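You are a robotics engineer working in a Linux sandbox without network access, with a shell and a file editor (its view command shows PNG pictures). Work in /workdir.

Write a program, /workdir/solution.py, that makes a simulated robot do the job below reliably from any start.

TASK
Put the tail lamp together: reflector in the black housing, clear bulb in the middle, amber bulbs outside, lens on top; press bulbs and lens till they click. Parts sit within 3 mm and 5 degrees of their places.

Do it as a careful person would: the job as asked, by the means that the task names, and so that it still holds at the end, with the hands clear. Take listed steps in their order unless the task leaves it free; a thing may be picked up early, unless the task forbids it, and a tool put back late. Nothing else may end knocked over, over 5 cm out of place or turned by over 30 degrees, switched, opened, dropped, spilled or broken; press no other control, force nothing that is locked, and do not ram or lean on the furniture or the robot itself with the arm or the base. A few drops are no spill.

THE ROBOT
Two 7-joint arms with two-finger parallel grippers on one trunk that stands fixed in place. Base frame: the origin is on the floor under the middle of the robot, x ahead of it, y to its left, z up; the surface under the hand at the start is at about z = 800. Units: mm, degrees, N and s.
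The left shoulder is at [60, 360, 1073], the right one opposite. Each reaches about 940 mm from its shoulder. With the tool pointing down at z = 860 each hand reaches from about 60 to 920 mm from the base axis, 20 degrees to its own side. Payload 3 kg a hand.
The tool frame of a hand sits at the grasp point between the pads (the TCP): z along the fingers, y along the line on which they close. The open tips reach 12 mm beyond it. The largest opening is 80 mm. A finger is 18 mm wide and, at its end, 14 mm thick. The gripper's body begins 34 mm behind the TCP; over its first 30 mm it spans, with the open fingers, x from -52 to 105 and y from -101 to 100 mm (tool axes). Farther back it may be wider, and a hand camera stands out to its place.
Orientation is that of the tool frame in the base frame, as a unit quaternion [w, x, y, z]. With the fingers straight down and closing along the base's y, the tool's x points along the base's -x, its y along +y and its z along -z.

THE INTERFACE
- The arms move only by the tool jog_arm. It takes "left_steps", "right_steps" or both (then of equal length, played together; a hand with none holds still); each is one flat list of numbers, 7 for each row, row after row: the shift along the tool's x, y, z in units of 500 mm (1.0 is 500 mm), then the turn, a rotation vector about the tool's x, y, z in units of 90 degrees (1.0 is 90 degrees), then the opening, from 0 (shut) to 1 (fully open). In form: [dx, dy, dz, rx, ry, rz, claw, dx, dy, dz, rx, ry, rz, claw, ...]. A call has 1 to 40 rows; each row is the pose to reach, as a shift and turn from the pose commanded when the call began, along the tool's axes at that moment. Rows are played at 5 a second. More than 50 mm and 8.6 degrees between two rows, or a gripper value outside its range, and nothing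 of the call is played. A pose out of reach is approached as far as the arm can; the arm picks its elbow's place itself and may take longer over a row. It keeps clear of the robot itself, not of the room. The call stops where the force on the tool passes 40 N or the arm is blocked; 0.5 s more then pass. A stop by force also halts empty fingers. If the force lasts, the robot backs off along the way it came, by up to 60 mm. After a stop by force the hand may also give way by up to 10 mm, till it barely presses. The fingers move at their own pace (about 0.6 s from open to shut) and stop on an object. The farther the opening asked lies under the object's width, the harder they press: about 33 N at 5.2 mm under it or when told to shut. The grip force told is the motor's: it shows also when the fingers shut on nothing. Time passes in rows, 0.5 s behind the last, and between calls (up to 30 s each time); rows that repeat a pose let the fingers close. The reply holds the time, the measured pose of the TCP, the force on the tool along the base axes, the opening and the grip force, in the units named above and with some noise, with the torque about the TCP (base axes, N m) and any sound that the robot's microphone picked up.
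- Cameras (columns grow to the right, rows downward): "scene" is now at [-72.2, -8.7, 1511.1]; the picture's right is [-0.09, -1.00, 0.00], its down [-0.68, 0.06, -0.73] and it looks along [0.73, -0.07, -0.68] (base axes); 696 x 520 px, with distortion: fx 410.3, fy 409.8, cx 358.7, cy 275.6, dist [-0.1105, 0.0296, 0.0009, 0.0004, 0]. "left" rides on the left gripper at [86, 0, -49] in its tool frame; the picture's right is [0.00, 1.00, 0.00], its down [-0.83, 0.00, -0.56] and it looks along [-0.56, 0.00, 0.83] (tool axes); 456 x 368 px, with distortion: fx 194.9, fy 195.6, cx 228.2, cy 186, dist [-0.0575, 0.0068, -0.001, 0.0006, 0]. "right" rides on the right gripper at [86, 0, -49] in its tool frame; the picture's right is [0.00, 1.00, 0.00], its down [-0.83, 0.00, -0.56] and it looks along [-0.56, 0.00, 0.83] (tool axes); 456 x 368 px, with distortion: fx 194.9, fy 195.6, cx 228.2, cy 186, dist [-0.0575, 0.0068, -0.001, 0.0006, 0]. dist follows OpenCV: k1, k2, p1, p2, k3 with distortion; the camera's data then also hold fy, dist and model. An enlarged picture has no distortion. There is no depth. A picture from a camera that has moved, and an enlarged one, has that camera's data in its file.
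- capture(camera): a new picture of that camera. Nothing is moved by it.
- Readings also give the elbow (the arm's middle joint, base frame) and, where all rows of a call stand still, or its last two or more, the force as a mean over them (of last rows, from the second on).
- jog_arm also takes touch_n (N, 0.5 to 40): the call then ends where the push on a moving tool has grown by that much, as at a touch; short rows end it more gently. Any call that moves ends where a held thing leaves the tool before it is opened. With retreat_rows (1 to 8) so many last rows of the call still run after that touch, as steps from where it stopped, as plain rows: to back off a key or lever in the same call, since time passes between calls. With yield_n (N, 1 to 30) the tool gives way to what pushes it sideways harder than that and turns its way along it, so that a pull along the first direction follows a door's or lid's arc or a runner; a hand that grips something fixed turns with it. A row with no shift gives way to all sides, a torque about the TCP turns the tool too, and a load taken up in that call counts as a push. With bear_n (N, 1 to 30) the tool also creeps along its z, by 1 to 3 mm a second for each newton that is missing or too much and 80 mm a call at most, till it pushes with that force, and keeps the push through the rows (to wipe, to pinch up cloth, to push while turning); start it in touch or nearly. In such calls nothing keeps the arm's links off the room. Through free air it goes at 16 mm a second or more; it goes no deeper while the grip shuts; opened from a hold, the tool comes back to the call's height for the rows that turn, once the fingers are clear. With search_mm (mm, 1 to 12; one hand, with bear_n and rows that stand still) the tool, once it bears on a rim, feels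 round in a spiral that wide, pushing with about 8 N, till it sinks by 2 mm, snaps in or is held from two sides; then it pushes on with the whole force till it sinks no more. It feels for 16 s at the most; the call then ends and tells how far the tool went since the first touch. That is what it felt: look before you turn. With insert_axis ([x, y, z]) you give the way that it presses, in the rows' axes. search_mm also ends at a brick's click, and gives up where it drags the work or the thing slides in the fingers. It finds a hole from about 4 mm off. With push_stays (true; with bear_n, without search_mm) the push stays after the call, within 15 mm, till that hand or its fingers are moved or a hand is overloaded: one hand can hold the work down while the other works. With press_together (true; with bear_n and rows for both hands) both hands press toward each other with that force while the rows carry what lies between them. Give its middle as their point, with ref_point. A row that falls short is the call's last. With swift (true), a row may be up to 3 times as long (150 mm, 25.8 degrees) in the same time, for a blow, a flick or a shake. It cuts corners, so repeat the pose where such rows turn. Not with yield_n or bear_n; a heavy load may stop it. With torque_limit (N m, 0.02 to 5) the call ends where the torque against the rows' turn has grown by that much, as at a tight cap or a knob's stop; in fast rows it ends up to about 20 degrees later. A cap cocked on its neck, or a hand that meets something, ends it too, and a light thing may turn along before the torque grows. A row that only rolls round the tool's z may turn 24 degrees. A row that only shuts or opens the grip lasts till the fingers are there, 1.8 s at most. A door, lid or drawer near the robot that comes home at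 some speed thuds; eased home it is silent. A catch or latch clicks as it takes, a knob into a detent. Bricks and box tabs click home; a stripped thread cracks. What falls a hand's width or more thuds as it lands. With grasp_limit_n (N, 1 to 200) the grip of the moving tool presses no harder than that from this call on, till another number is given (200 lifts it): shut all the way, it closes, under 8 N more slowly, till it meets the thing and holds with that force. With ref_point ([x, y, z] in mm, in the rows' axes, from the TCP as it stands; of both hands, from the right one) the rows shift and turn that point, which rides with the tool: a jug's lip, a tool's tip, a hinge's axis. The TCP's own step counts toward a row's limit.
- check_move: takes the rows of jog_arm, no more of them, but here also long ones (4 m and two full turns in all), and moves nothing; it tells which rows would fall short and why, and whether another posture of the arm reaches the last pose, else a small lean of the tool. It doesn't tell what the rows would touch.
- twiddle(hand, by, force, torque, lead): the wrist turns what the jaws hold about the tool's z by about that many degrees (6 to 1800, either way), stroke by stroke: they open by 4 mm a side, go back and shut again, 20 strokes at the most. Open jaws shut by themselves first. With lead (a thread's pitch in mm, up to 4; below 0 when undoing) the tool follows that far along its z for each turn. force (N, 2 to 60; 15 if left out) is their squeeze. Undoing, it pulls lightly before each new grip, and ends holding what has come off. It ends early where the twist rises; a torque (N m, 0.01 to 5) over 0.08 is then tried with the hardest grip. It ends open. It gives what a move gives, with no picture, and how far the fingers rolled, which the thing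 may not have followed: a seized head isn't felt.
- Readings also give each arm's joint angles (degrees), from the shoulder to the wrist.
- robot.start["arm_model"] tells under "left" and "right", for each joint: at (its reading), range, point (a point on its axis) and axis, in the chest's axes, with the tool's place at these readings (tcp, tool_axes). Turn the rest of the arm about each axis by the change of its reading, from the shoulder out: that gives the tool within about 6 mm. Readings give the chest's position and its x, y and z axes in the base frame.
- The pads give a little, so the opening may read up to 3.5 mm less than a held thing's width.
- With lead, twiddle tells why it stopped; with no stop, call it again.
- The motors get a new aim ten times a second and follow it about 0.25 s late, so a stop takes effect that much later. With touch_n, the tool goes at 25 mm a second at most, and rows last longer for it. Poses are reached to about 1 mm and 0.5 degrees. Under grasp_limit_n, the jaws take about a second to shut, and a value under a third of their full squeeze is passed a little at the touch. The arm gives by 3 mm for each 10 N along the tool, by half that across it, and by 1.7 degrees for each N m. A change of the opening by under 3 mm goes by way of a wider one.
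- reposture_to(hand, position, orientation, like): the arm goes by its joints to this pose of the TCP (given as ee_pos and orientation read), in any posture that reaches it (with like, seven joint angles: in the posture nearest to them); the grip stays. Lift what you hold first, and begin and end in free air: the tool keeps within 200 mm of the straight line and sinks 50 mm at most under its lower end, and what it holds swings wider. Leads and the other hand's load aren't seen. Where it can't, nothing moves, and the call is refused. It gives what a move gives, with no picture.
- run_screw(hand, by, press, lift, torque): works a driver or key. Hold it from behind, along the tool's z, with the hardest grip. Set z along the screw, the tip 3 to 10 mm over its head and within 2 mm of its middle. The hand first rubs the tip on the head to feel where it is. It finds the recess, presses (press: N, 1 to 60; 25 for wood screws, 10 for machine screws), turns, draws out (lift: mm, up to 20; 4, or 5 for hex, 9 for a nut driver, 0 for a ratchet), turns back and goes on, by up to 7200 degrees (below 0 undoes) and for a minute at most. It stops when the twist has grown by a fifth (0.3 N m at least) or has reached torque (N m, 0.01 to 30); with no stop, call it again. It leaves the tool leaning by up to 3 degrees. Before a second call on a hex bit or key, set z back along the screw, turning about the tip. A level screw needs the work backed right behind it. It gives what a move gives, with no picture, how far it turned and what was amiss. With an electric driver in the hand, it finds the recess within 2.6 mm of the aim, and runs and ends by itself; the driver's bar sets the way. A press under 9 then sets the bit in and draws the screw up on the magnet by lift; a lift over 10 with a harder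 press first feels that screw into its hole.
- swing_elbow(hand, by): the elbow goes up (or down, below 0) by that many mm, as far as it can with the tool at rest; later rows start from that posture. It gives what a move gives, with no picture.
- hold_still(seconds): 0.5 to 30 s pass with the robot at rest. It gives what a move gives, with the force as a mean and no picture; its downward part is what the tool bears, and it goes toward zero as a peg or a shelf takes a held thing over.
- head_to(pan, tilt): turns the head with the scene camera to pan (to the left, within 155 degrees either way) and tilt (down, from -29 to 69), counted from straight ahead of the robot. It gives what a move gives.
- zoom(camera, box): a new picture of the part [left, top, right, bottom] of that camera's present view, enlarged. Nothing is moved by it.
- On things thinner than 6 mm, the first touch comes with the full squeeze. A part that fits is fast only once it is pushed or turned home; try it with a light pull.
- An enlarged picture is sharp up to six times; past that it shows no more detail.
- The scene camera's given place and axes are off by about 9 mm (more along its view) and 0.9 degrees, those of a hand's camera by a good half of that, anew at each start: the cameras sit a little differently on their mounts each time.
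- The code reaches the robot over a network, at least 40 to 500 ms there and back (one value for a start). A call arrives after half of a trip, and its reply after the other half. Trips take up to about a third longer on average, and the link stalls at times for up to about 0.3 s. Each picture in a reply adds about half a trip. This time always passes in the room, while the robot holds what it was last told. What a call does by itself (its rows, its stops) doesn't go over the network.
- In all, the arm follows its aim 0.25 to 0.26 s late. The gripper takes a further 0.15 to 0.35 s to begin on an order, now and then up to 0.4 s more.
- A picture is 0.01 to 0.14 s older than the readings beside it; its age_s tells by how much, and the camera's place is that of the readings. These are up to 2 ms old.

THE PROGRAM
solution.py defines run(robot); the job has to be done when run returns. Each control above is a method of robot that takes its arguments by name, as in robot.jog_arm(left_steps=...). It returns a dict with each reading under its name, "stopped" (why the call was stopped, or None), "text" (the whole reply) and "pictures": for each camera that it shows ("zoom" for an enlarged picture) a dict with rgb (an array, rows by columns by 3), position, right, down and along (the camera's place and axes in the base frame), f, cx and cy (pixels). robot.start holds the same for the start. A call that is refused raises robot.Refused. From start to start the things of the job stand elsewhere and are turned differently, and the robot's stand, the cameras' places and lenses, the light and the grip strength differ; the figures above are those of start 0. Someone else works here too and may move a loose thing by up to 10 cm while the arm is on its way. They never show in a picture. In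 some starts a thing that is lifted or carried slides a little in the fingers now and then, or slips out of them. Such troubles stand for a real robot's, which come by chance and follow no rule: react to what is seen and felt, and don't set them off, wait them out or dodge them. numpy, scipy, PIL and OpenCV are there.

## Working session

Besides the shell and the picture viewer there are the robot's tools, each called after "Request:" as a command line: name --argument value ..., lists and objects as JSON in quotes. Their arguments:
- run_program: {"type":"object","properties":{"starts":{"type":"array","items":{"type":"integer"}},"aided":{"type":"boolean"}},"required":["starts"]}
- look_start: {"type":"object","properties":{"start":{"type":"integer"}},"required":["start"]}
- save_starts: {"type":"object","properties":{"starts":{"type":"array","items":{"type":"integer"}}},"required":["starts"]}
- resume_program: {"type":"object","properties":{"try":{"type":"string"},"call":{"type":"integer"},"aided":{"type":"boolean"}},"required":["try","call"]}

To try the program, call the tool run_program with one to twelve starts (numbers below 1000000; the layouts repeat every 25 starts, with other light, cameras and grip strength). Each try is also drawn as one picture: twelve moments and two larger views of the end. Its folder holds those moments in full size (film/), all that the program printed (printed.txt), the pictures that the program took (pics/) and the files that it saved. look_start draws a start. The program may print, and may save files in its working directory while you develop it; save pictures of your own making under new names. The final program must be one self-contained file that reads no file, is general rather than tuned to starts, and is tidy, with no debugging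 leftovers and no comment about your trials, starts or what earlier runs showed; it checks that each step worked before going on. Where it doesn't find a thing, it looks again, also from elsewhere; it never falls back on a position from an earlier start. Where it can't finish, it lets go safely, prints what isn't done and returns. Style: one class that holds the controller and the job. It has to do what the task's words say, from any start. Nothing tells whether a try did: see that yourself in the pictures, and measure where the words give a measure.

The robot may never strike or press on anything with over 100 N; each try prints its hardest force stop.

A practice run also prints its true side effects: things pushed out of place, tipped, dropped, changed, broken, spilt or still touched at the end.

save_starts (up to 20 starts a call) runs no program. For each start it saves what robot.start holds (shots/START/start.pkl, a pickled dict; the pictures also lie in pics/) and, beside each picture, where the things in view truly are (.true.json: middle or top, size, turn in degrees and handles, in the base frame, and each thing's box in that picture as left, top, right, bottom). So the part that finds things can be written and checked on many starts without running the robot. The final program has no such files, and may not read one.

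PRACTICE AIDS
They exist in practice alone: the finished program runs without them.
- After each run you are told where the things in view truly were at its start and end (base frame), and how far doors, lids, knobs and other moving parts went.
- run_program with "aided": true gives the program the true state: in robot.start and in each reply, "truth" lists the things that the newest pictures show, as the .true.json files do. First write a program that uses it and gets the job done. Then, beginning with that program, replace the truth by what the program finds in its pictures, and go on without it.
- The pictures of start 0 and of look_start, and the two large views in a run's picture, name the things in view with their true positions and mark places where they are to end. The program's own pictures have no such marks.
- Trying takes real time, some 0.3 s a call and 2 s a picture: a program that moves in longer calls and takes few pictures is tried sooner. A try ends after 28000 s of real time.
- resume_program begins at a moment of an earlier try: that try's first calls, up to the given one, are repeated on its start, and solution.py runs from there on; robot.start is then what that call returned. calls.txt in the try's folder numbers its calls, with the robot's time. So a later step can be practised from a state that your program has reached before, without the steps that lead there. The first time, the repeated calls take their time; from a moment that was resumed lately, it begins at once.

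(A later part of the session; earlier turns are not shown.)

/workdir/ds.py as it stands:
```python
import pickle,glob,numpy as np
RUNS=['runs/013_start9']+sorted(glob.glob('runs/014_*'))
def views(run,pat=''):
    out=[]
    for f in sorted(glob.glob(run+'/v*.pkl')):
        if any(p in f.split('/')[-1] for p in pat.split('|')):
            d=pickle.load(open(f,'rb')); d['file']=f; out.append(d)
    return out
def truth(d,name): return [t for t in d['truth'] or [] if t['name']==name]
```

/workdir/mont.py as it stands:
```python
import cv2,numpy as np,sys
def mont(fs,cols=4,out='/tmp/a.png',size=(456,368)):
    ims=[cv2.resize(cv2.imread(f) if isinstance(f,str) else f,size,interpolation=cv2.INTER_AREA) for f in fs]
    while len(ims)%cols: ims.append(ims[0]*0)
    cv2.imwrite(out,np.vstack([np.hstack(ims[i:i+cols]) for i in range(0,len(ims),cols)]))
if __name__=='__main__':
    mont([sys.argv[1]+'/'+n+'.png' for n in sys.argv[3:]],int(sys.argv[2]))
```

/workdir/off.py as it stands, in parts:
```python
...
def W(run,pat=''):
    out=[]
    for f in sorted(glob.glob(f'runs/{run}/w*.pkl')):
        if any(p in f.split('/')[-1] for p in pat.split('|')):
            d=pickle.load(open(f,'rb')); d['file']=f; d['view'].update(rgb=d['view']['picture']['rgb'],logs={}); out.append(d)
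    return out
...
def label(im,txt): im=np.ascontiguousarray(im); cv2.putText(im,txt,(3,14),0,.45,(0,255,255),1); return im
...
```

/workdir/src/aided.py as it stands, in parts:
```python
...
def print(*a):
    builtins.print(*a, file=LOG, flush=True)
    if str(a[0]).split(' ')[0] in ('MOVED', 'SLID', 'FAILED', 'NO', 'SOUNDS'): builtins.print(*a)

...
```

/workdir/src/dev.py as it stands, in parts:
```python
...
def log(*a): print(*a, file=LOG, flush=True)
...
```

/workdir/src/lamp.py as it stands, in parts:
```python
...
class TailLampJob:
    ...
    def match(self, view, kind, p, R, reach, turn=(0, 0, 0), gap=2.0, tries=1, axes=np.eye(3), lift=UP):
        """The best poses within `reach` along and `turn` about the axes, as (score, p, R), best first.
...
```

Request:
run_program --starts '[218,222,221,214]' --aided true

```text
start 218: the program ran to its end; ended at 1364 s after 379 calls; force stops 0; side effects: none; picture: runs/026_start218/film.png
truly, at the start (base frame, mm): tail lamp housing middle [732.0, -165.0, 812.0], turned -84.0 degrees; lamp reflector middle [628.0, 35.0, 813.0], turned -86.0 degrees; amber bulb middle [710.0, 68.0, 830.0], turned -92.0 degrees; clear bulb middle [709.0, 24.0, 830.0], turned -92.0 degrees; amber bulb middle [711.0, 112.0, 830.0], turned -92.0 degrees; tail lamp lens middle [614.0, -250.0, 815.0], turned -71.0 degrees; bulb block middle [710.0, 68.0, 809.0], turned -92.0 degrees; used spark plug middle [840.0, -251.0, 810.0], turned -102.0 degrees; new spark plug middle [840.0, -303.0, 810.0], turned -82.0 degrees; long engine bolt middle [839.0, -110.0, 808.0], turned -80.0 degrees; vice jaw middle [950.0, 144.0, 868.0], slid to 36.0 (shut 0.0, open 60.0); vice handle middle [950.0, 153.0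, 852.0], turned to 3240.0 degrees (shut 0.0, open 5400.0); blue rag middle [866.0, -392.0, 803.0], its own corners [[794.0, -336.0, 803.0], [814.0, -464.0, 803.0], [940.0, -448.0, 805.0], [921.0, -320.0, 804.0]], 100% lying open; wire brush middle [930.0, -200.0, 820.0], turned -87.0 degrees; battery pack latch middle [844.0, -500.0, 831.0], turned to -0.0 degrees (shut 0.0, open 14.0)
truly, at the end (base frame, mm): tail lamp housing middle [733.0, -165.0, 812.0], turned -84.0 degrees; lamp reflector middle [733.0, -165.0, 821.0], turned -84.0 degrees; amber bulb middle [738.0, -215.0, 829.0], turned -83.0 degrees; clear bulb middle [733.0, -165.0, 829.0], turned -84.0 degrees; amber bulb middle [727.0, -115.0, 829.0], turned -84.0 degrees; tail lamp lens middle [713.0, -151.0, 841.0], turned -87.0 degrees
truly, parts that move: vice jaw slides from 0 (shut) to 60 (open) mm: 36 at the start, 36 to 36 on the way, 36 at the end; vice handle turns from 0 (shut) to 5400 (open) degrees: 3240 at the start, 3240 to 3240 on the way, 3240 at the end; battery pack latch turns from 0 (shut) to 14 (open) degrees: -0 at the start, -0 to -0 on the way, -0 at the end; spark plug tester button slides from 0 (shut) to 3 (open) mm: -0 at the start, -0 to -0 on the way, -0 at the end; contact arm of the spark plug tester turns from 0 (shut) to 108 (open) degrees: 108 at the start, 108 to 108 on the way, 108 at the end
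Stopped: the lens part could not be picked. Not fitted: lens
['DROP reflector [-111. -116.   40.]', 'search reflector', 'DROP reflector [ 1. 37.  0.]', 'search reflector', 'slid reflector', 'search reflector', 'DROP lens [-11.  11.   0.]', 'search lens', 'search lens', 'search lens', 'search lens', 'search lens', 'search lens', 'search lens'] t=1364 cpu=1056 pics=126

start 222: the program ran to its end; ended at 928 s after 338 calls; force stops 0; side effects: none; picture: runs/026_start222/film.png
truly, at the start (base frame, mm): tail lamp housing middle [722.0, -177.0, 812.0], turned -78.0 degrees; lamp reflector middle [596.0, 24.0, 813.0], turned -103.0 degrees; amber bulb middle [714.0, 34.0, 830.0], turned -108.0 degrees; clear bulb middle [701.0, -8.0, 830.0], turned -108.0 degrees; amber bulb middle [728.0, 75.0, 830.0], turned -108.0 degrees; tail lamp lens middle [606.0, -170.0, 815.0], turned -103.0 degrees; bulb block middle [714.0, 34.0, 809.0], turned -108.0 degrees; vice jaw middle [950.0, 144.0, 868.0], slid to 36.0 (shut 0.0, open 60.0); vice handle middle [950.0, 153.0, 852.0], turned to 3240.0 degrees (shut 0.0, open 5400.0)
truly, at the end (base frame, mm): tail lamp housing middle [722.0, -175.0, 812.0], turned -78.0 degrees; lamp reflector middle [722.0, -175.0, 821.0], turned -78.0 degrees; amber bulb middle [733.0, -223.0, 829.0], turned -77.0 degrees; clear bulb middle [722.0, -175.0, 829.0], turned -78.0 degrees; amber bulb middle [711.0, -126.0, 829.0], turned -78.0 degrees; tail lamp lens middle [722.0, -175.0, 840.0], turned -77.0 degrees
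truly, parts that move: vice jaw slides from 0 (shut) to 60 (open) mm: 36 at the start, 36 to 36 on the way, 36 at the end; vice handle turns from 0 (shut) to 5400 (open) degrees: 3240 at the start, 3240 to 3240 on the way, 3240 at the end; battery pack latch turns from 0 (shut) to 14 (open) degrees: -0 at the start, -0 to -0 on the way, -0 at the end; spark plug tester button slides from 0 (shut) to 3 (open) mm: -0 at the start, -0 to -0 on the way, -0 at the end; contact arm of the spark plug tester turns from 0 (shut) to 108 (open) degrees: 108 at the start, 108 to 108 on the way, 108 at the end
The tail lamp is together.
['DROP reflector [-127.   11.   40.]', 'search reflector', 'DROP reflector [-1. 25.  0.]', 'search reflector', 'DROP lens [-17.  25.   0.]', 'search lens', 'search lens', 'DROP lens [ 7. 13.  0.]', 'search lens'] t=928 cpu=579 pics=103

start 221: the program ran to its end; ended at 999 s after 405 calls; force stops 0; side effects: none; picture: runs/026_start221/film.png
truly, at the start (base frame, mm): tail lamp housing middle [711.0, -161.0, 812.0], turned -80.0 degrees; lamp reflector middle [631.0, 87.0, 813.0], turned 81.0 degrees; amber bulb middle [770.0, 109.0, 830.0], turned -88.0 degrees; clear bulb middle [772.0, 65.0, 830.0], turned -88.0 degrees; amber bulb middle [769.0, 153.0, 830.0], turned -88.0 degrees; tail lamp lens middle [590.0, -143.0, 815.0], turned -83.0 degrees; bulb block middle [770.0, 109.0, 809.0], turned -88.0 degrees; vice jaw middle [950.0, 194.0, 868.0], slid to 36.0 (shut 0.0, open 60.0); vice handle middle [950.0, 203.0, 852.0], turned to 3240.0 degrees (shut 0.0, open 5400.0); long engine bolt middle [839.0, -60.0, 808.0], turned -80.0 degrees
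truly, at the end (base frame, mm): tail lamp housing middle [711.0, -160.0, 812.0], turned -81.0 degrees; lamp reflector middle [711.0, -159.0, 821.0], turned 99.0 degrees; amber bulb middle [798.0, -161.0, 810.0], turned 22.0 degrees; clear bulb middle [711.0, -160.0, 829.0], turned -81.0 degrees; amber bulb middle [769.0, 153.0, 830.0], turned -88.0 degrees; tail lamp lens middle [590.0, -143.0, 815.0], turned -83.0 degrees
truly, parts that move: vice jaw slides from 0 (shut) to 60 (open) mm: 36 at the start, 36 to 36 on the way, 36 at the end; vice handle turns from 0 (shut) to 5400 (open) degrees: 3240 at the start, 3240 to 3240 on the way, 3240 at the end; battery pack latch turns from 0 (shut) to 14 (open) degrees: -0 at the start, -0 to -0 on the way, -0 at the end; contact arm of the spark plug tester turns from 0 (shut) to 108 (open) degrees: 108 at the start, 108 to 108 on the way, 108 at the end; spark plug tester button slides from 0 (shut) to 3 (open) mm: -0 at the start, -0 to -0 on the way, -0 at the end
Stopped: the amber part could not be picked. Not fitted: amber, amber, lens
['DROP reflector [-129.  -19.   40.]', 'search reflector', 'DROP reflector [-8. -4.  0.]', 'search reflector', 'slid reflector', 'STOP stopped in row 15 (right hand): the held thing left the tool; the commanded pose', 'search amber', 'search amber', 'search amber', 'search amber', 'search amber', 'search amber', 'search amber', 'search amber', 'search amber', 'search amber', 'search amber', 'search amber', 'search amber'] t=999 cpu=498 pics=128

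start 214: the program ran to its end; ended at 964 s after 314 calls; force stops 0; side effects: none; picture: runs/026_start214/film.png
truly, at the start (base frame, mm): tail lamp housing middle [781.0, -107.0, 812.0], turned -101.0 degrees; lamp reflector middle [670.0, -14.0, 813.0], turned 112.0 degrees; amber bulb middle [810.0, 65.0, 830.0], turned -73.0 degrees; clear bulb middle [823.0, 23.0, 830.0], turned -73.0 degrees; amber bulb middle [798.0, 107.0, 830.0], turned -73.0 degrees; tail lamp lens middle [636.0, -220.0, 815.0], turned -86.0 degrees; used spark plug middle [890.0, -251.0, 810.0], turned -102.0 degrees; new spark plug middle [890.0, -303.0, 810.0], turned -82.0 degrees; long engine bolt middle [889.0, -110.0, 808.0], turned -80.0 degrees; blue rag middle [916.0, -392.0, 803.0], its own corners [[844.0, -336.0, 803.0], [864.0, -464.0, 803.0], [990.0, -448.0, 805.0], [971.0, -320.0, 804.0]], 100% lying open; battery pack latch middle [894.0, -500.0, 831.0], turned to -0.0 degrees (shut 0.0, open 14.0); wire brush middle [980.0, -200.0, 820.0], turned -87.0 degrees; bulb block middle [810.0, 65.0, 809.0], turned -73.0 degrees
truly, at the end (base frame, mm): tail lamp housing middle [783.0, -107.0, 812.0], turned -101.0 degrees; lamp reflector middle [783.0, -107.0, 821.0], turned 79.0 degrees; amber bulb middle [773.0, -156.0, 829.0], turned -101.0 degrees; clear bulb middle [783.0, -107.0, 829.0], turned -101.0 degrees; amber bulb middle [792.0, -58.0, 829.0], turned -99.0 degrees; tail lamp lens middle [786.0, -95.0, 844.0], turned -101.0 degrees
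truly, parts that move: battery pack latch turns from 0 (shut) to 14 (open) degrees: -0 at the start, -0 to -0 on the way, -0 at the end; spark plug tester button slides from 0 (shut) to 3 (open) mm: -0 at the start, -0 to -0 on the way, -0 at the end; vice jaw slides from 0 (shut) to 60 (open) mm: 36 at the start, 36 to 36 on the way, 36 at the end; vice handle turns from 0 (shut) to 5400 (open) degrees: 3240 at the start, 3240 to 3240 on the way, 3240 at the end; contact arm of the spark plug tester turns from 0 (shut) to 108 (open) degrees: 108 at the start, 108 to 108 on the way, 108 at the end
Stopped: the lens part could not be picked. Not fitted: lens
['STOP stopped in row 7 (right hand): the held thing left the tool; the commanded pose ', 'search reflector', 'DROP reflector [-7. 17.  0.]', 'search reflector', 'DROP lens [ 0. 17.  0.]', 'search lens', 'search lens'] t=964 cpu=594 pics=103
```

```bash
cd /workdir && python - <<'EOF'
import re
L=open('runs/026_start221/log.txt').read().split('\n')
i=[k for k,l in enumerate(L) if 'left the tool' in l][0]
print('\n'.join(re.sub(r'q47 \S+ \S+','',x)[:230] for x in L[i-16:i+40]))
EOF
```

```text
    758.2 r {'touch_n': 4} [764.7, 106.5, 846.6] F [-0.4, -0.1, -0.1] M [0.0, -0.03, 0.0] op 29.6 0.0    
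    759.3 r {'touch_n': 4} [764.6, 106.8, 847.0] F [0.6, 0.2, 0.9] M [0.01, 0.0, 0.02] op 29.6 0.1    
    760.3 r {'touch_n': 4} [764.6, 106.6, 848.2] F [-0.6, 1.0, 0.5] M [0.02, 0.02, 0.02] op 29.6 0.0    
    761.3 r {'touch_n': 4} [764.6, 106.6, 848.1] F [0.2, 0.1, 0.0] M [0.03, -0.01, 0.0] op 29.6 0.0    
    pic 76 pick:amber_approach:amber
      match amber (8, 8, 0) (0.63 [770.6  108.42 809.55] yaw90.1) tilt0.0 []
      match amber (2, 2, 0) (0.64 [770.6  108.42 809.55] yaw92.4) tilt0.0 []
< approach True
    763.2 r {'grasp_limit_n': 15} [764.7, 106.7, 848.2] F [-0.2, 0.4, 1.2] M [0.02, 0.0, -0.01] op 19.0 12.6    
    pic 77 fit:amber_pick:amber
      match amber (8, 8, 0) (0.64 [770.78 107.76 809.55] yaw92.4) tilt0.0 []
      match amber (2, 2, 0) (0.64 [770.78 107.76 809.55] yaw91.2) tilt0.0 []
   held [-14.22   0.73  36.45] yaw91.2 195.59505206285505
> lower_in (-50)
> sight_lamp (-50)
    765.2 r  [765.6, 107.1, 898.6] F [-0.8, -0.7, -0.1] M [0.01, 0.02, 0.0] op 19.0 12.8    
    769.1 r  [698.2, -216.1, 904.5] F [0.2, -0.2, -0.6] M [-0.04, -0.03, 0.0] op 5.2 0.0  stopped in row 15 (right hand): the held thing left the tool; the commanded pose is now the measured one  
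< lower_in False
    770.3 r  [698.3, -216.2, 904.6] F [0.7, -0.1, -0.6] M [0.01, 0.0, 0.0] op 34.1 0.2    
> sits_in_lamp (amber -50)
    771.8 r  [713.4, -211.7, 875.7] F [0.3, 0.0, 0.9] M [0.0, 0.02, -0.02] op 34.1 0.0    
    pic 78 fit:amber_sits_in_lamp:amber
      match reflector (10, 10, 0) (0.65 [ 711.69 -159.26  807.55] yaw99.1) tilt0.0 []
      match reflector (6, 6, 0) (0.65 [ 711.66 -159.29  807.55] yaw99.1) tilt0.0 []
    pic 79 fit:amber_sits_in_lamp:amber
      match amber (3, 3, 3) (0.21 [ 721.38 -208.12  812.18] yaw99.1) tilt0.0 []
< sits_in_lamp True
> press_home (amber -50)
    774.9 r  [713.4, -211.7, 875.7] F [0.1, 0.4, -0.6] M [0.0, -0.02, -0.01] op 0.1 20.0    
    776.2 r {'touch_n': 4} [710.9, -212.3, 865.3] F [-0.2, 0.5, 0.1] M [-0.01, 0.01, -0.03] op 0.1 19.4    
    777.2 r {'touch_n': 4} [710.1, -212.5, 865.2] F [-0.4, 0.0, -0.4] M [0.01, 0.01, 0.04] op 0.1 19.9    
    778.3 r {'touch_n': 4} [709.9, -213.1, 865.3] F [-0.2, 0.2, -0.1] M [0.0, -0.01, -0.02] op 0.1 19.6    
    779.3 r {'touch_n': 4} [708.8, -213.1, 864.5] F [0.3, 0.3, 0.1] M [0.0, 0.04, -0.04] op 0.1 19.9    
    780.4 r {'touch_n': 4} [708.8, -213.1, 864.4] F [0.0, -0.5, -0.1] M [0.01, 0.0, 0.0] op 0.1 19.7    
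    782.6 r {'touch_n': 3} [708.2, -213.4, 853.9] F [-0.1, -0.3, 0.4] M [-0.02, 0.04, -0.02] op 0.1 19.4    
    783.8 r  [708.2, -213.3, 874.0] F [-0.2, -0.4, -0.3] M [-0.01, 0.01, 0.0] op 0.1 19.6    
    784.7 r  [708.3, -213.4, 874.1] F [0.3, 1.4, 0.2] M [0.01, 0.0, 0.01] op 0.1 19.5    
    785.9 r {'touch_n': 4} [708.3, -213.6, 866.0] F [0.2, 0.7, 0.0] M [0.01, -0.01, -0.02] op 0.1 19.9    
    787.0 r {'touch_n': 4} [709.4, -213.7, 864.7] F [-0.8, 0.6, -0.5] M [-0.02, -0.01, 0.02] op 0.1 20.3    
    788.0 r {'touch_n': 4} [710.4, -212.3, 864.4] F [-0.3, -0.1, -0.3] M [0.02, -0.05, -0.03] op 0.1 19.5    
    789.0 r {'touch_n': 4} [708.5, -214.0, 864.3] F [0.9, 0.2, -0.6] M [0.05, 0.02, 0.02] op 0.1 19.1    
    790.1 r {'touch_n': 4} [709.5, -213.5, 864.6] F [-0.3, -0.4, 0.2] M [-0.02, 0.01, 0.0] op 0.1 19.8    
    792.4 r {'touch_n': 3} [709.4, -212.3, 854.3] F [0.1, 0.0, -0.2] M [0.01, 0.01, 0.02] op 0.1 19.6    
    793.7 r  [710.7, -212.0, 872.5] F [0.3, 0.6, 0.2] M [0.0, 0.0, 0.01] op 0.1 20.1    
    794.5 r  [710.6, -211.9, 872.3] F [0.2, -0.4, 0.5] M [0.0, -0.01, -0.01] op 0.1 20.4    
    795.8 r {'touch_n': 4} [710.2, -212.2, 864.0] F [0.4, 0.8, -1.1] M [-0.01, -0.04, 0.0] op 0.1 19.4    
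    796.8 r {'touch_n': 4} [709.9, -213.1, 864.0] F [0.0, 0.1, 0.3] M [-0.03, 0.01, 0.04] op 0.1 19.6    
    797.9 r {'touch_n': 4} [709.1, -213.3, 864.2] F [0.2, -0.1, -0.2] M [0.02, -0.02, -0.01] op 0.1 20.2    
    800.1 r {'touch_n': 3} [707.7, -214.3, 854.3] F [0.1, 1.0, 0.1] M [0.04, -0.02, 0.01] op 0.1 20.4    
    801.4 r  [707.3, -214.6, 872.9] F [1.2, -0.1, -0.3] M [0.01, 0.01, -0.01] op 0.1 19.9    
< press_home False
> search (amber)
    802.6 r  [707.4, -213.4, 900.3] F [-0.2, -0.3, 1.0] M [0.02, 0.05, 0.0] op 0.1 19.6    
    804.3 r  [671.3, -219.0, 1038.1] F [-0.1, -0.1, 0.3] M [-0.01, 0.02, 0.01] op 0.1 20.0    
    pic 80 fit:amber_search:amber
      match amber (8, 8, 0) (0.31 [ 793.5  -163.22  809.55] yaw98.9) tilt0.0 []
```

View /workdir/runs/026_start221/film.png

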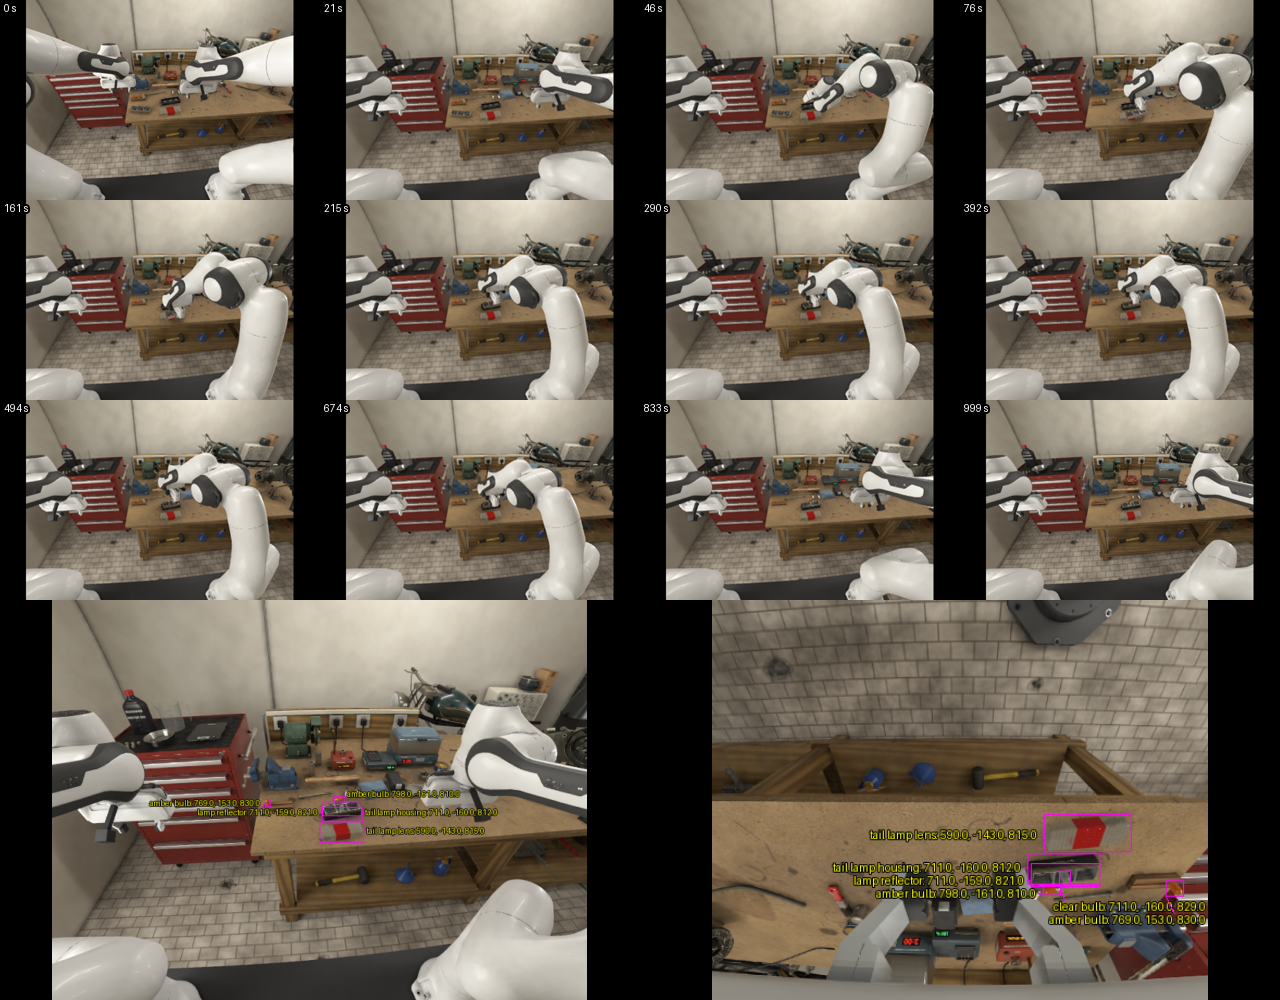

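```bash
cd /workdir && python - <<'EOF'
import glob,re,os,numpy as np
for d in sorted(glob.glob('runs/0*')):
    f=d+'/log.txt'
    if not os.path.exists(f) or d[5:8] in('022','023'): continue
    kind=None; L=open(f).read().split('\n'); last=None
    for i,l in enumerate(L):
        m=re.match(r'> (?:fit|pick) \(?(\w+)',l)
        if m: kind=m[1]
        m=re.match(r'   held \[(.*?)\]',l)
        if m:
            p=np.array([float(x) for x in m[1].split()])
            if L[i-1].startswith('< slid') and last is not None and (np.linalg.norm(p-last)>1.5):
                print(d[5:],kind,(p-last).round(1),re.findall(r'tilt\S+',L[i-2]), re.findall(r'\((\d\.\d\d) ',L[i-2]))
            last=p
EOF
python - <<'EOF'
import re
for r in ('026_start214','026_start218'):
    L=open(f'/workdir/runs/{r}/log.txt').read().split('\n')
    i=[k for k,l in enumerate(L) if 'DROP lens' in l][0]
    print(r); print('\n'.join(re.sub(r'q47 \S+ \S+','',x)[:150] for x in L[i:i+75] if '(6, 6, 0)' not in x))
EOF
```

```text
015_start0 reflector [0.6 1.4 0.4] ['tilt0.4'] ['0.59']
016_start102 reflector [ 0.2 -0.   5.6] ['tilt0.4'] ['0.59']
016_start105 reflector [0.2 0.2 3.8] ['tilt0.2'] ['0.59']
016_start105 lens [0.2 0.4 1.5] ['tilt0.2'] ['0.42']
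017_start102 reflector [0.1 0.  6. ] ['tilt0.2'] ['0.59']
017_start103 reflector [0.5 0.5 5.4] ['tilt0.3'] ['0.55']
017_start103 lens [0.5 0.  1.8] ['tilt0.6'] ['0.45']
018_start201 clear [-1.3 -0.3  1. ] ['tilt3.0'] ['0.70']
018_start201 amber [-2.6 -0.9  2.4] ['tilt1.1'] ['0.57']
018_start206 lens [ 1.5  0.8 -0.5] ['tilt0.4'] ['0.44']
018_start212 reflector [0.4 0.  5.4] ['tilt0.3'] ['0.52']
018_start212 reflector [ 0.2 -0.2  3.8] ['tilt0.9'] ['0.57']
018_start213 reflector [0.6 0.2 5.3] ['tilt0.5'] ['0.63']
018_start213 reflector [0.4 0.3 4.7] ['tilt0.4'] ['0.55']
018_start216 reflector [ 0.2 -0.3  5.4] ['tilt0.6'] ['0.61']
018_start216 amber [-0.9 -0.   2.4] ['tilt1.1'] ['0.66']
018_start216 amber [-1.6  0.5  1.9] ['tilt1.4'] ['0.68']
019_start212 reflector [-0.1  0.2  2.7] ['tilt0.0'] ['0.59']
019_start212 reflector [-0.2  0.2  6.6] ['tilt0.3'] ['0.62']
019_start212 reflector [ 0.2 -0.3  7. ] ['tilt0.3'] ['0.62']
019_start212 reflector [-0.1  0.4  4.1] ['tilt0.2'] ['0.62']
019_start213 reflector [ 0.6 -0.2 10. ] ['tilt0.1'] ['0.61']
020_start219 amber [-1.1  0.   1.2] ['tilt1.3'] ['0.65']
020_start220 amber [-2.  -0.4  2. ] ['tilt0.8'] ['0.67']
020_start224 reflector [ 0.8 -0.3  6.4] ['tilt0.4'] ['0.61']
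020_start224 reflector [1.  0.1 5.5] ['tilt0.1'] ['0.61']
021_start224 reflector [0.4 0.1 6.1] ['tilt0.2'] ['0.61']
024_start212 amber [-2.3  0.1  1.5] ['tilt0.6'] ['0.66']
024_start224 reflector [0.2 0.1 3.2] ['tilt0.1'] ['0.62']
024_start224 amber [-2.2  0.   2.3] ['tilt0.3'] ['0.66']
026_start218 reflector [-1.7 -1.2  2.4] ['tilt0.7'] ['0.32']
026_start221 reflector [ 0.4 -0.1  3. ] ['tilt0.2'] ['0.64']
026_start214
#### DROP lens [ 0.02 17.41  0.  ]
< lower_in False
    429.1 r  [785.0, -89.3, 882.6] F [0.3, 0.5, 1.1] M [0.01, 0.01, 0.0] op 71.8 0.1    
> sits_in_lamp (lens 0)
    430.5 r  [784.1, -88.8, 901.4] F [0.3, -0.2, -1.2] M [0.02, 0.01, -0.04] op 71.8 0.0    
    431.8 r  [781.4, -106.9, 927.2] F [-0.5, -0.3, 0.0] M [-0.01, 0.02, 0.02] op 71.8 0.1    
    pic 81 fit:lens_sits_in_lamp:lens
      match lens (8, 8, 8) (0.51 [785.64 -99.09 831.92] yaw78.6) tilt4.4 []
< sits_in_lamp False
> search (lens)
    435.0 r  [769.4, -123.5, 1034.8] F [-0.7, 0.1, -0.1] M [0.0, 0.01, 0.0] op 71.8 0.1    
    pic 82 fit:lens_search:lens
      match lens (135, 135, 0) (0.37 [792.41 -82.61 800.  ] yaw79.2) tilt0.0 [0.22, 0.17]
      match lens (60, 60, 24) (0.64 [785.4  -96.24 830.04] yaw78.6) tilt4.1 [0.57, 0.56]
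> pick (lens 0)
> plan (lens 0)
< plan (right 78.63 10 79.21)
    458.4 r  [769.6, -123.6, 1034.6] F [0.8, -0.3, -1.2] M [-0.02, 0.03, -0.01] op 73.9 0.0    
> approach (lens 78.63 10 0)
    459.9 r  [784.6, -99.0, 923.2] F [0.3, 0.4, 0.3] M [0.0, 0.03, 0.02] op 73.9 0.2    
    pic 83 pick:lens_approach:lens
      match lens (65, 65, 0) (0.23 [796.83 -64.12 800.  ] yaw77.1) tilt0.0 [0.21, 0.13]
      match lens (60, 60, 24) (0.67 [785.87 -93.88 827.6 ] yaw76.8) tilt3.6 []
    483.6 r  [787.0, -93.5, 880.4] F [-0.2, 0.6, -0.9] M [0.0, -0.02, -0.01] op 73.9 0.0    
    pic 84 pick:lens_approach:lens
      match lens (65, 65, 0) (0.21 [782.97 -38.82 800.  ] yaw75.6) tilt0.0 [0.2, 0.19]
      match lens (60, 60, 24) (0.49 [785.95 -95.52 828.91] yaw78.2) tilt4.2 [0.35]
    505.9 r {'touch_n': 4} [786.6, -94.9, 852.0] F [0.1, 0.0, 1.0] M [0.01, -0.01, -0.02] op 73.9 0.0    
    507.1 r {'touch_n': 4} [786.5, -96.3, 850.9] F [-0.1, -0.5, 0.2] M [0.05, -0.03, 0.01] op 73.9 0.1    
    508.2 r {'touch_n': 4} [785.3, -96.8, 851.0] F [0.8, 0.5, 0.7] M [0.01, 0.0, 0.01] op 73.9 0.0    
    pic 85 pick:lens_approach:lens
      match lens (65, 65, 0) (0.11 [755.42 -44.62 800.  ] yaw145.4) tilt0.0 [0.1, 0.09]
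      match lens (60, 60, 24) (0.22 [ 787.93 -102.75  830.45] yaw75.8) tilt4.0 [0.19, 0.16]
    531.6 r  [785.2, -96.8, 899.3] F [0.4, -0.4, 0.3] M [-0.01, 0.02, 0.01] op 73.9 0.1    
> search (lens)
    533.1 r  [779.7, -124.9, 1002.7] F [0.1, 0.4, -0.3] M [0.01, 0.0, -0.02] op 73.9 0.2    
    pic 86 approach:lens_search:lens
      match lens (135, 135, 0) (0.36 [791.63 -80.81 800.  ] yaw79.7) tilt0.0 [0.18, 0.15]
      match lens (60, 60, 24) (0.64 [785.51 -95.96 829.36] yaw78.6) tilt4.0 [0.53, 0.53]
< approach False
> plan (lens 0)
< plan (right 78.59 10 79.21)
    551.7 r  [779.7, -124.9, 1002.7] F [-0.5, -0.5, 1.4] M [0.02, -0.02, -0.01] op 73.9 0.0    
> approach (lens 78.59 10 0)
    553.2 r  [785.5, -100.5, 921.2] F [-0.7, 0.8, 0.2] M [0.01, 0.04, 0.02] op 73.9 0.1    
    pic 87 pick:lens_approach:lens
      match lens (65, 65, 0) (0.24 [796.71 -63.18 800.  ] yaw76.8) tilt0.0 [0.16, 0.1]
      match lens (60, 60, 24) (0.68 [784.23 -93.26 825.8 ] yaw78.5) tilt4.0 [0.41]
    576.8 r  [784.4, -92.5, 878.4] F [1.0, 0.6, 0.4] M [-0.02, -0.01, 0.02] op 73.9 0.0    
    pic 88 pick:lens_approach:lens
      match lens (65, 65, 0) (0.20 [807.24 -57.12 800.  ] yaw80.4) tilt0.0 [0.2, 0.14]
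      match lens (60, 60, 24) (0.38 [794.52 -76.56 818.19] yaw80.9) tilt2.1 [0.35, 0.35]
< approach False
    600.9 r  [785.0, -93.3, 900.6] F [0.1, 0.1, -0.4] M [0.04, 0.0, 0.0] op 73.9 0.1    
> plan (lens 0)
< plan (right 80.92 10 79.21)
    601.9 r  [784.9, -93.2, 900.6] F [0.3, 0.6, -0.5] M [0.0, -0.02, -0.02] op 73.9 0.1    
> approach (lens 80.92 10 0)
    603.1 r  [794.7, -76.8, 911.6] F [0.3, 0.2, 0.5] M [0.01, 0.0, 0.01] op 73.9 0.1    
    pic 89 pick:lens_approach:lens
      match lens (65, 65, 0) (0.24 [797.39 -63.68 800.  ] yaw78.8) tilt0.0 [0.2, 0.14]
      match lens (60, 60, 24) (0.59 [786.41 -95.66 828.95] yaw78.2) tilt3.9 [0.42]
< approach False
> plan (lens 0)
< plan (right 78.25 10 79.21)
    624.5 r  [794.7, -76.9, 911.6] F [0.1, 0.1, -0.9] M [0.01, 0.0, -0.02] op 73.9 0.0    
> approach (lens 78.25 10 0)
026_start218
#### DROP lens [-10.67  11.31   0.  ]
< lower_in False
    734.3 r  [723.1, -153.7, 885.7] F [-0.5, -0.3, -0.2] M [0.0, 0.02, 0.0] op 72.2 0.1    
> sits_in_lamp (lens 0)
    735.3 r  [723.3, -152.1, 899.6] F [0.0, -0.3, -0.2] M [0.0, 0.01, -0.01] op 72.2 0.1    
    736.4 r  [732.0, -165.3, 923.6] F [-0.3, -0.6, 0.0] M [0.01, 0.01, -0.01] op 72.2 0.1    
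    pic 98 fit:lens_sits_in_lamp:lens
      match lens (8, 8, 8) (0.17 [ 724.44 -161.27  829.18] yaw96.4) tilt6.0 []
< sits_in_lamp False
> search (lens)
    739.2 r  [722.7, -172.5, 1039.7] F [0.4, 0.5, -0.2] M [0.0, 0.0, 0.01] op 72.2 0.2    
    pic 99 fit:lens_search:lens
      match lens (135, 135, 0) (0.28 [ 716.7  -135.74  799.33] yaw107.5) tilt0.0 [0.21, 0.2]
      match lens (60, 60, 24) (0.41 [ 724.83 -158.86  844.18] yaw98.4) tilt35.5 [0.37, 0.33]
> pick (lens 0)
> plan (lens 0)
< plan (right 98.38 0 96.42)
    765.5 r  [722.8, -172.6, 1039.5] F [0.4, 0.2, -0.1] M [0.0, 0.01, 0.0] op 74.1 0.0    
> approach (lens 98.38 0 0)
    766.8 r  [720.7, -157.9, 933.9] F [0.2, 0.5, -0.1] M [0.0, 0.0, -0.01] op 74.1 0.2    
    pic 100 pick:lens_approach:lens
      match lens (65, 65, 0) (0.20 [ 716.76 -133.34  799.33] yaw94.6) tilt0.0 [0.19, 0.18]
      match lens (60, 60, 24) (0.48 [ 717.15 -147.86  817.33] yaw78.4) tilt36.4 [0.36, 0.34]
< approach False
> plan (lens 0)
< plan (right 78.44 0 96.42)
    791.9 r  [720.7, -157.8, 933.9] F [0.5, 0.3, 0.1] M [0.02, -0.03, 0.02] op 74.1 0.2    
> approach (lens 78.44 0 0)
    793.3 r  [711.6, -149.1, 906.7] F [-0.3, -0.3, -0.3] M [0.04, -0.02, 0.03] op 74.1 0.1    
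    pic 101 pick:lens_approach:lens
      match lens (65, 65, 0) (0.23 [ 722.49 -131.71  799.33] yaw100.6) tilt0.0 [0.2, 0.17]
      match lens (60, 60, 24) (0.38 [ 720.87 -156.24  831.39] yaw99.5) tilt33.7 [0.32, 0.23]
< approach False
> plan (lens 0)
< plan (right 99.47 0 96.42)
    815.9 r  [711.6, -149.1, 906.8] F [0.1, 0.3, -0.7] M [0.0, 0.01, 0.01] op 74.1 0.1    
> approach (lens 99.47 0 0)
    817.3 r  [715.6, -155.3, 920.0] F [0.3, 1.0, 0.0] M [-0.01, 0.0, 0.01] op 74.1 0.1    
    pic 102 pick:lens_approach:lens
      match lens (65, 65, 0) (0.18 [ 717.55 -134.44  799.33] yaw94.6) tilt0.0 [0.17, 0.17]
      match lens (60, 60, 24) (0.29 [ 710.   -136.    805.29] yaw98.6) tilt33.2 [0.26, 0.22]
> search (lens)
    839.7 r  [723.8, -175.0, 1006.7] F [0.7, 1.2, -0.2] M [0.0, 0.01, 0.01] op 74.1 0.0    
    pic 103 approach:lens_search:lens
      match lens (135, 135, 0) (0.27 [ 717.16 -132.95  799.33] yaw108.3) tilt0.0 [0.21]
      match lens (60, 60, 24) (0.46 [ 721.85 -155.77  833.94] yaw100.1) tilt35.6 [0.35, 0.32]
< approach False
> plan (lens 0)
< plan (right 100.13 0 96.42)
    860.7 r  [723.7, -174.7, 1006.6] F [-0.3, -0.3, -0.1] M [-0.01, 0.0, 0.0] op 74.1 0.1    
> approach (lens 100.13 0 0)
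    862.0 r  [716.4, -155.8, 924.2] F [0.1, 0.4, 0.9] M [-0.03, 0.0, -0.03] op 74.1 0.0    
    pic 104 pick:lens_approach:lens
      match lens (65, 65, 0) (0.23 [ 704.24 -150.09  799.33] yaw93.8) tilt0.0 [0.18, 0.17]
      match lens (60, 60, 24) (0.43 [ 720.9  -152.36  828.73] yaw98.7) tilt34.9 [0.35, 0.28]
    881.8 r  [715.8, -151.7, 877.9] F [-0.4, 0.0, -0.4] M [-0.01, -0.01, -0.04] op 74.1 0.1    
    pic 105 pick:lens_approach:lens
      match lens (65, 65, 0) (0.16 [ 717.58 -114.6   799.33] yaw103.6) tilt0.0 [0.13, 0.09]
      match lens (60, 60, 24) (0.36 [ 723.2  -161.42  835.03] yaw104.3) tilt31.0 [0.2, 0.17]
< approach False
    905.5 r  [716.6, -151.1, 898.8] F [0.1, -0.1, 0.1] M [0.01, 0.01, -0.02] op 74.1 0.0    
> plan (lens 0)
< plan (right 104.35 0 96.42)
    906.3 r  [716.6, -151.1, 898.7] F [-0.6, -0.1, -0.1] M [0.01, 0.01, 0.01] op 74.1 0.1    
> approach (lens 104.35 0 0)
    907.2 r  [719.0, -160.3, 923.4] F [0.6, -1.1, 1.0] M [-0.01, 0.0, 0.0] op 74.1 0.0    
    pic 106 pick:lens_approach:lens
      match lens (65, 65, 0) (0.16 [ 714.05 -121.94  799.33] yaw109.7) tilt0.0 [0.13, 0.13]
```

```bash
cd /workdir && python - <<'EOF'
from off import *
ims=[]
for r,pat in (('026_start214','lens'),('026_start218','lens'),('026_start221','amber')):
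    L=W(r,pat); i=[k for k,d in enumerate(L) if 'fit:'+pat+'_search' in d['file']][0]
    for d in L[i:i+4]:
        print(d['file'],[ (t['centre'],t['yaw'],t['foot_top_z'], t.get('tilt')) for t in d['truth'] if pat in t['name']])
        ims.append(label(d['view']['rgb'][...,::-1].copy(),d['file'][9:22]))
mont(ims,4,size=(456,368),out='/tmp/a.png')
print(d['truth'][0])
EOF
```

```text
runs/026_start214/w082_fit:lens_search:lens.pkl [([786.0, -95.0, 844.0], -101.0, [823.0, 865.0], 4)]
runs/026_start214/w083_pick:lens_approach:lens.pkl [([786.0, -95.0, 844.0], -101.0, [823.0, 865.0], 4)]
runs/026_start214/w084_pick:lens_approach:lens.pkl [([786.0, -95.0, 844.0], -101.0, [823.0, 865.0], 4)]
runs/026_start214/w085_pick:lens_approach:lens.pkl [([786.0, -95.0, 844.0], -101.0, [823.0, 865.0], 4)]
runs/026_start218/w099_fit:lens_search:lens.pkl [([713.0, -151.0, 841.0], -87.0, [801.0, 882.0], 34)]
runs/026_start218/w100_pick:lens_approach:lens.pkl [([713.0, -151.0, 841.0], -87.0, [801.0, 882.0], 34)]
runs/026_start218/w101_pick:lens_approach:lens.pkl [([713.0, -151.0, 841.0], -87.0, [801.0, 882.0], 34)]
runs/026_start218/w102_pick:lens_approach:lens.pkl [([713.0, -151.0, 841.0], -87.0, [801.0, 882.0], 34)]
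runs/026_start221/w080_fit:amber_search:amber.pkl [([798.0, -161.0, 810.0], 22.0, [796.0, 824.0], 90), ([769.0, 153.0, 830.0], -88.0, [810.0, 851.0], 0)]
runs/026_start221/w081_pick:amber_approach:amber.pkl [([798.0, -161.0, 810.0], 22.0, [796.0, 824.0], 90), ([769.0, 153.0, 830.0], -88.0, [810.0, 851.0], 0)]
runs/026_start221/w082_approach:amber_search:amber.pkl [([798.0, -161.0, 810.0], 22.0, [796.0, 824.0], 90), ([769.0, 153.0, 830.0], -88.0, [810.0, 851.0], 0)]
runs/026_start221/w083_approach:amber_search:amber.pkl [([798.0, -161.0, 810.0], 22.0, [796.0, 824.0], 90), ([769.0, 153.0, 830.0], -88.0, [810.0, 851.0], 0)]
{'name': 'tail lamp housing', 'centre': [711.0, -160.0, 812.0], 'size': [160.0, 58.0, 24.0], 'yaw': -81.0, 'tilt': 0, 'foot_top_z': [800.0, 824.0]}
```

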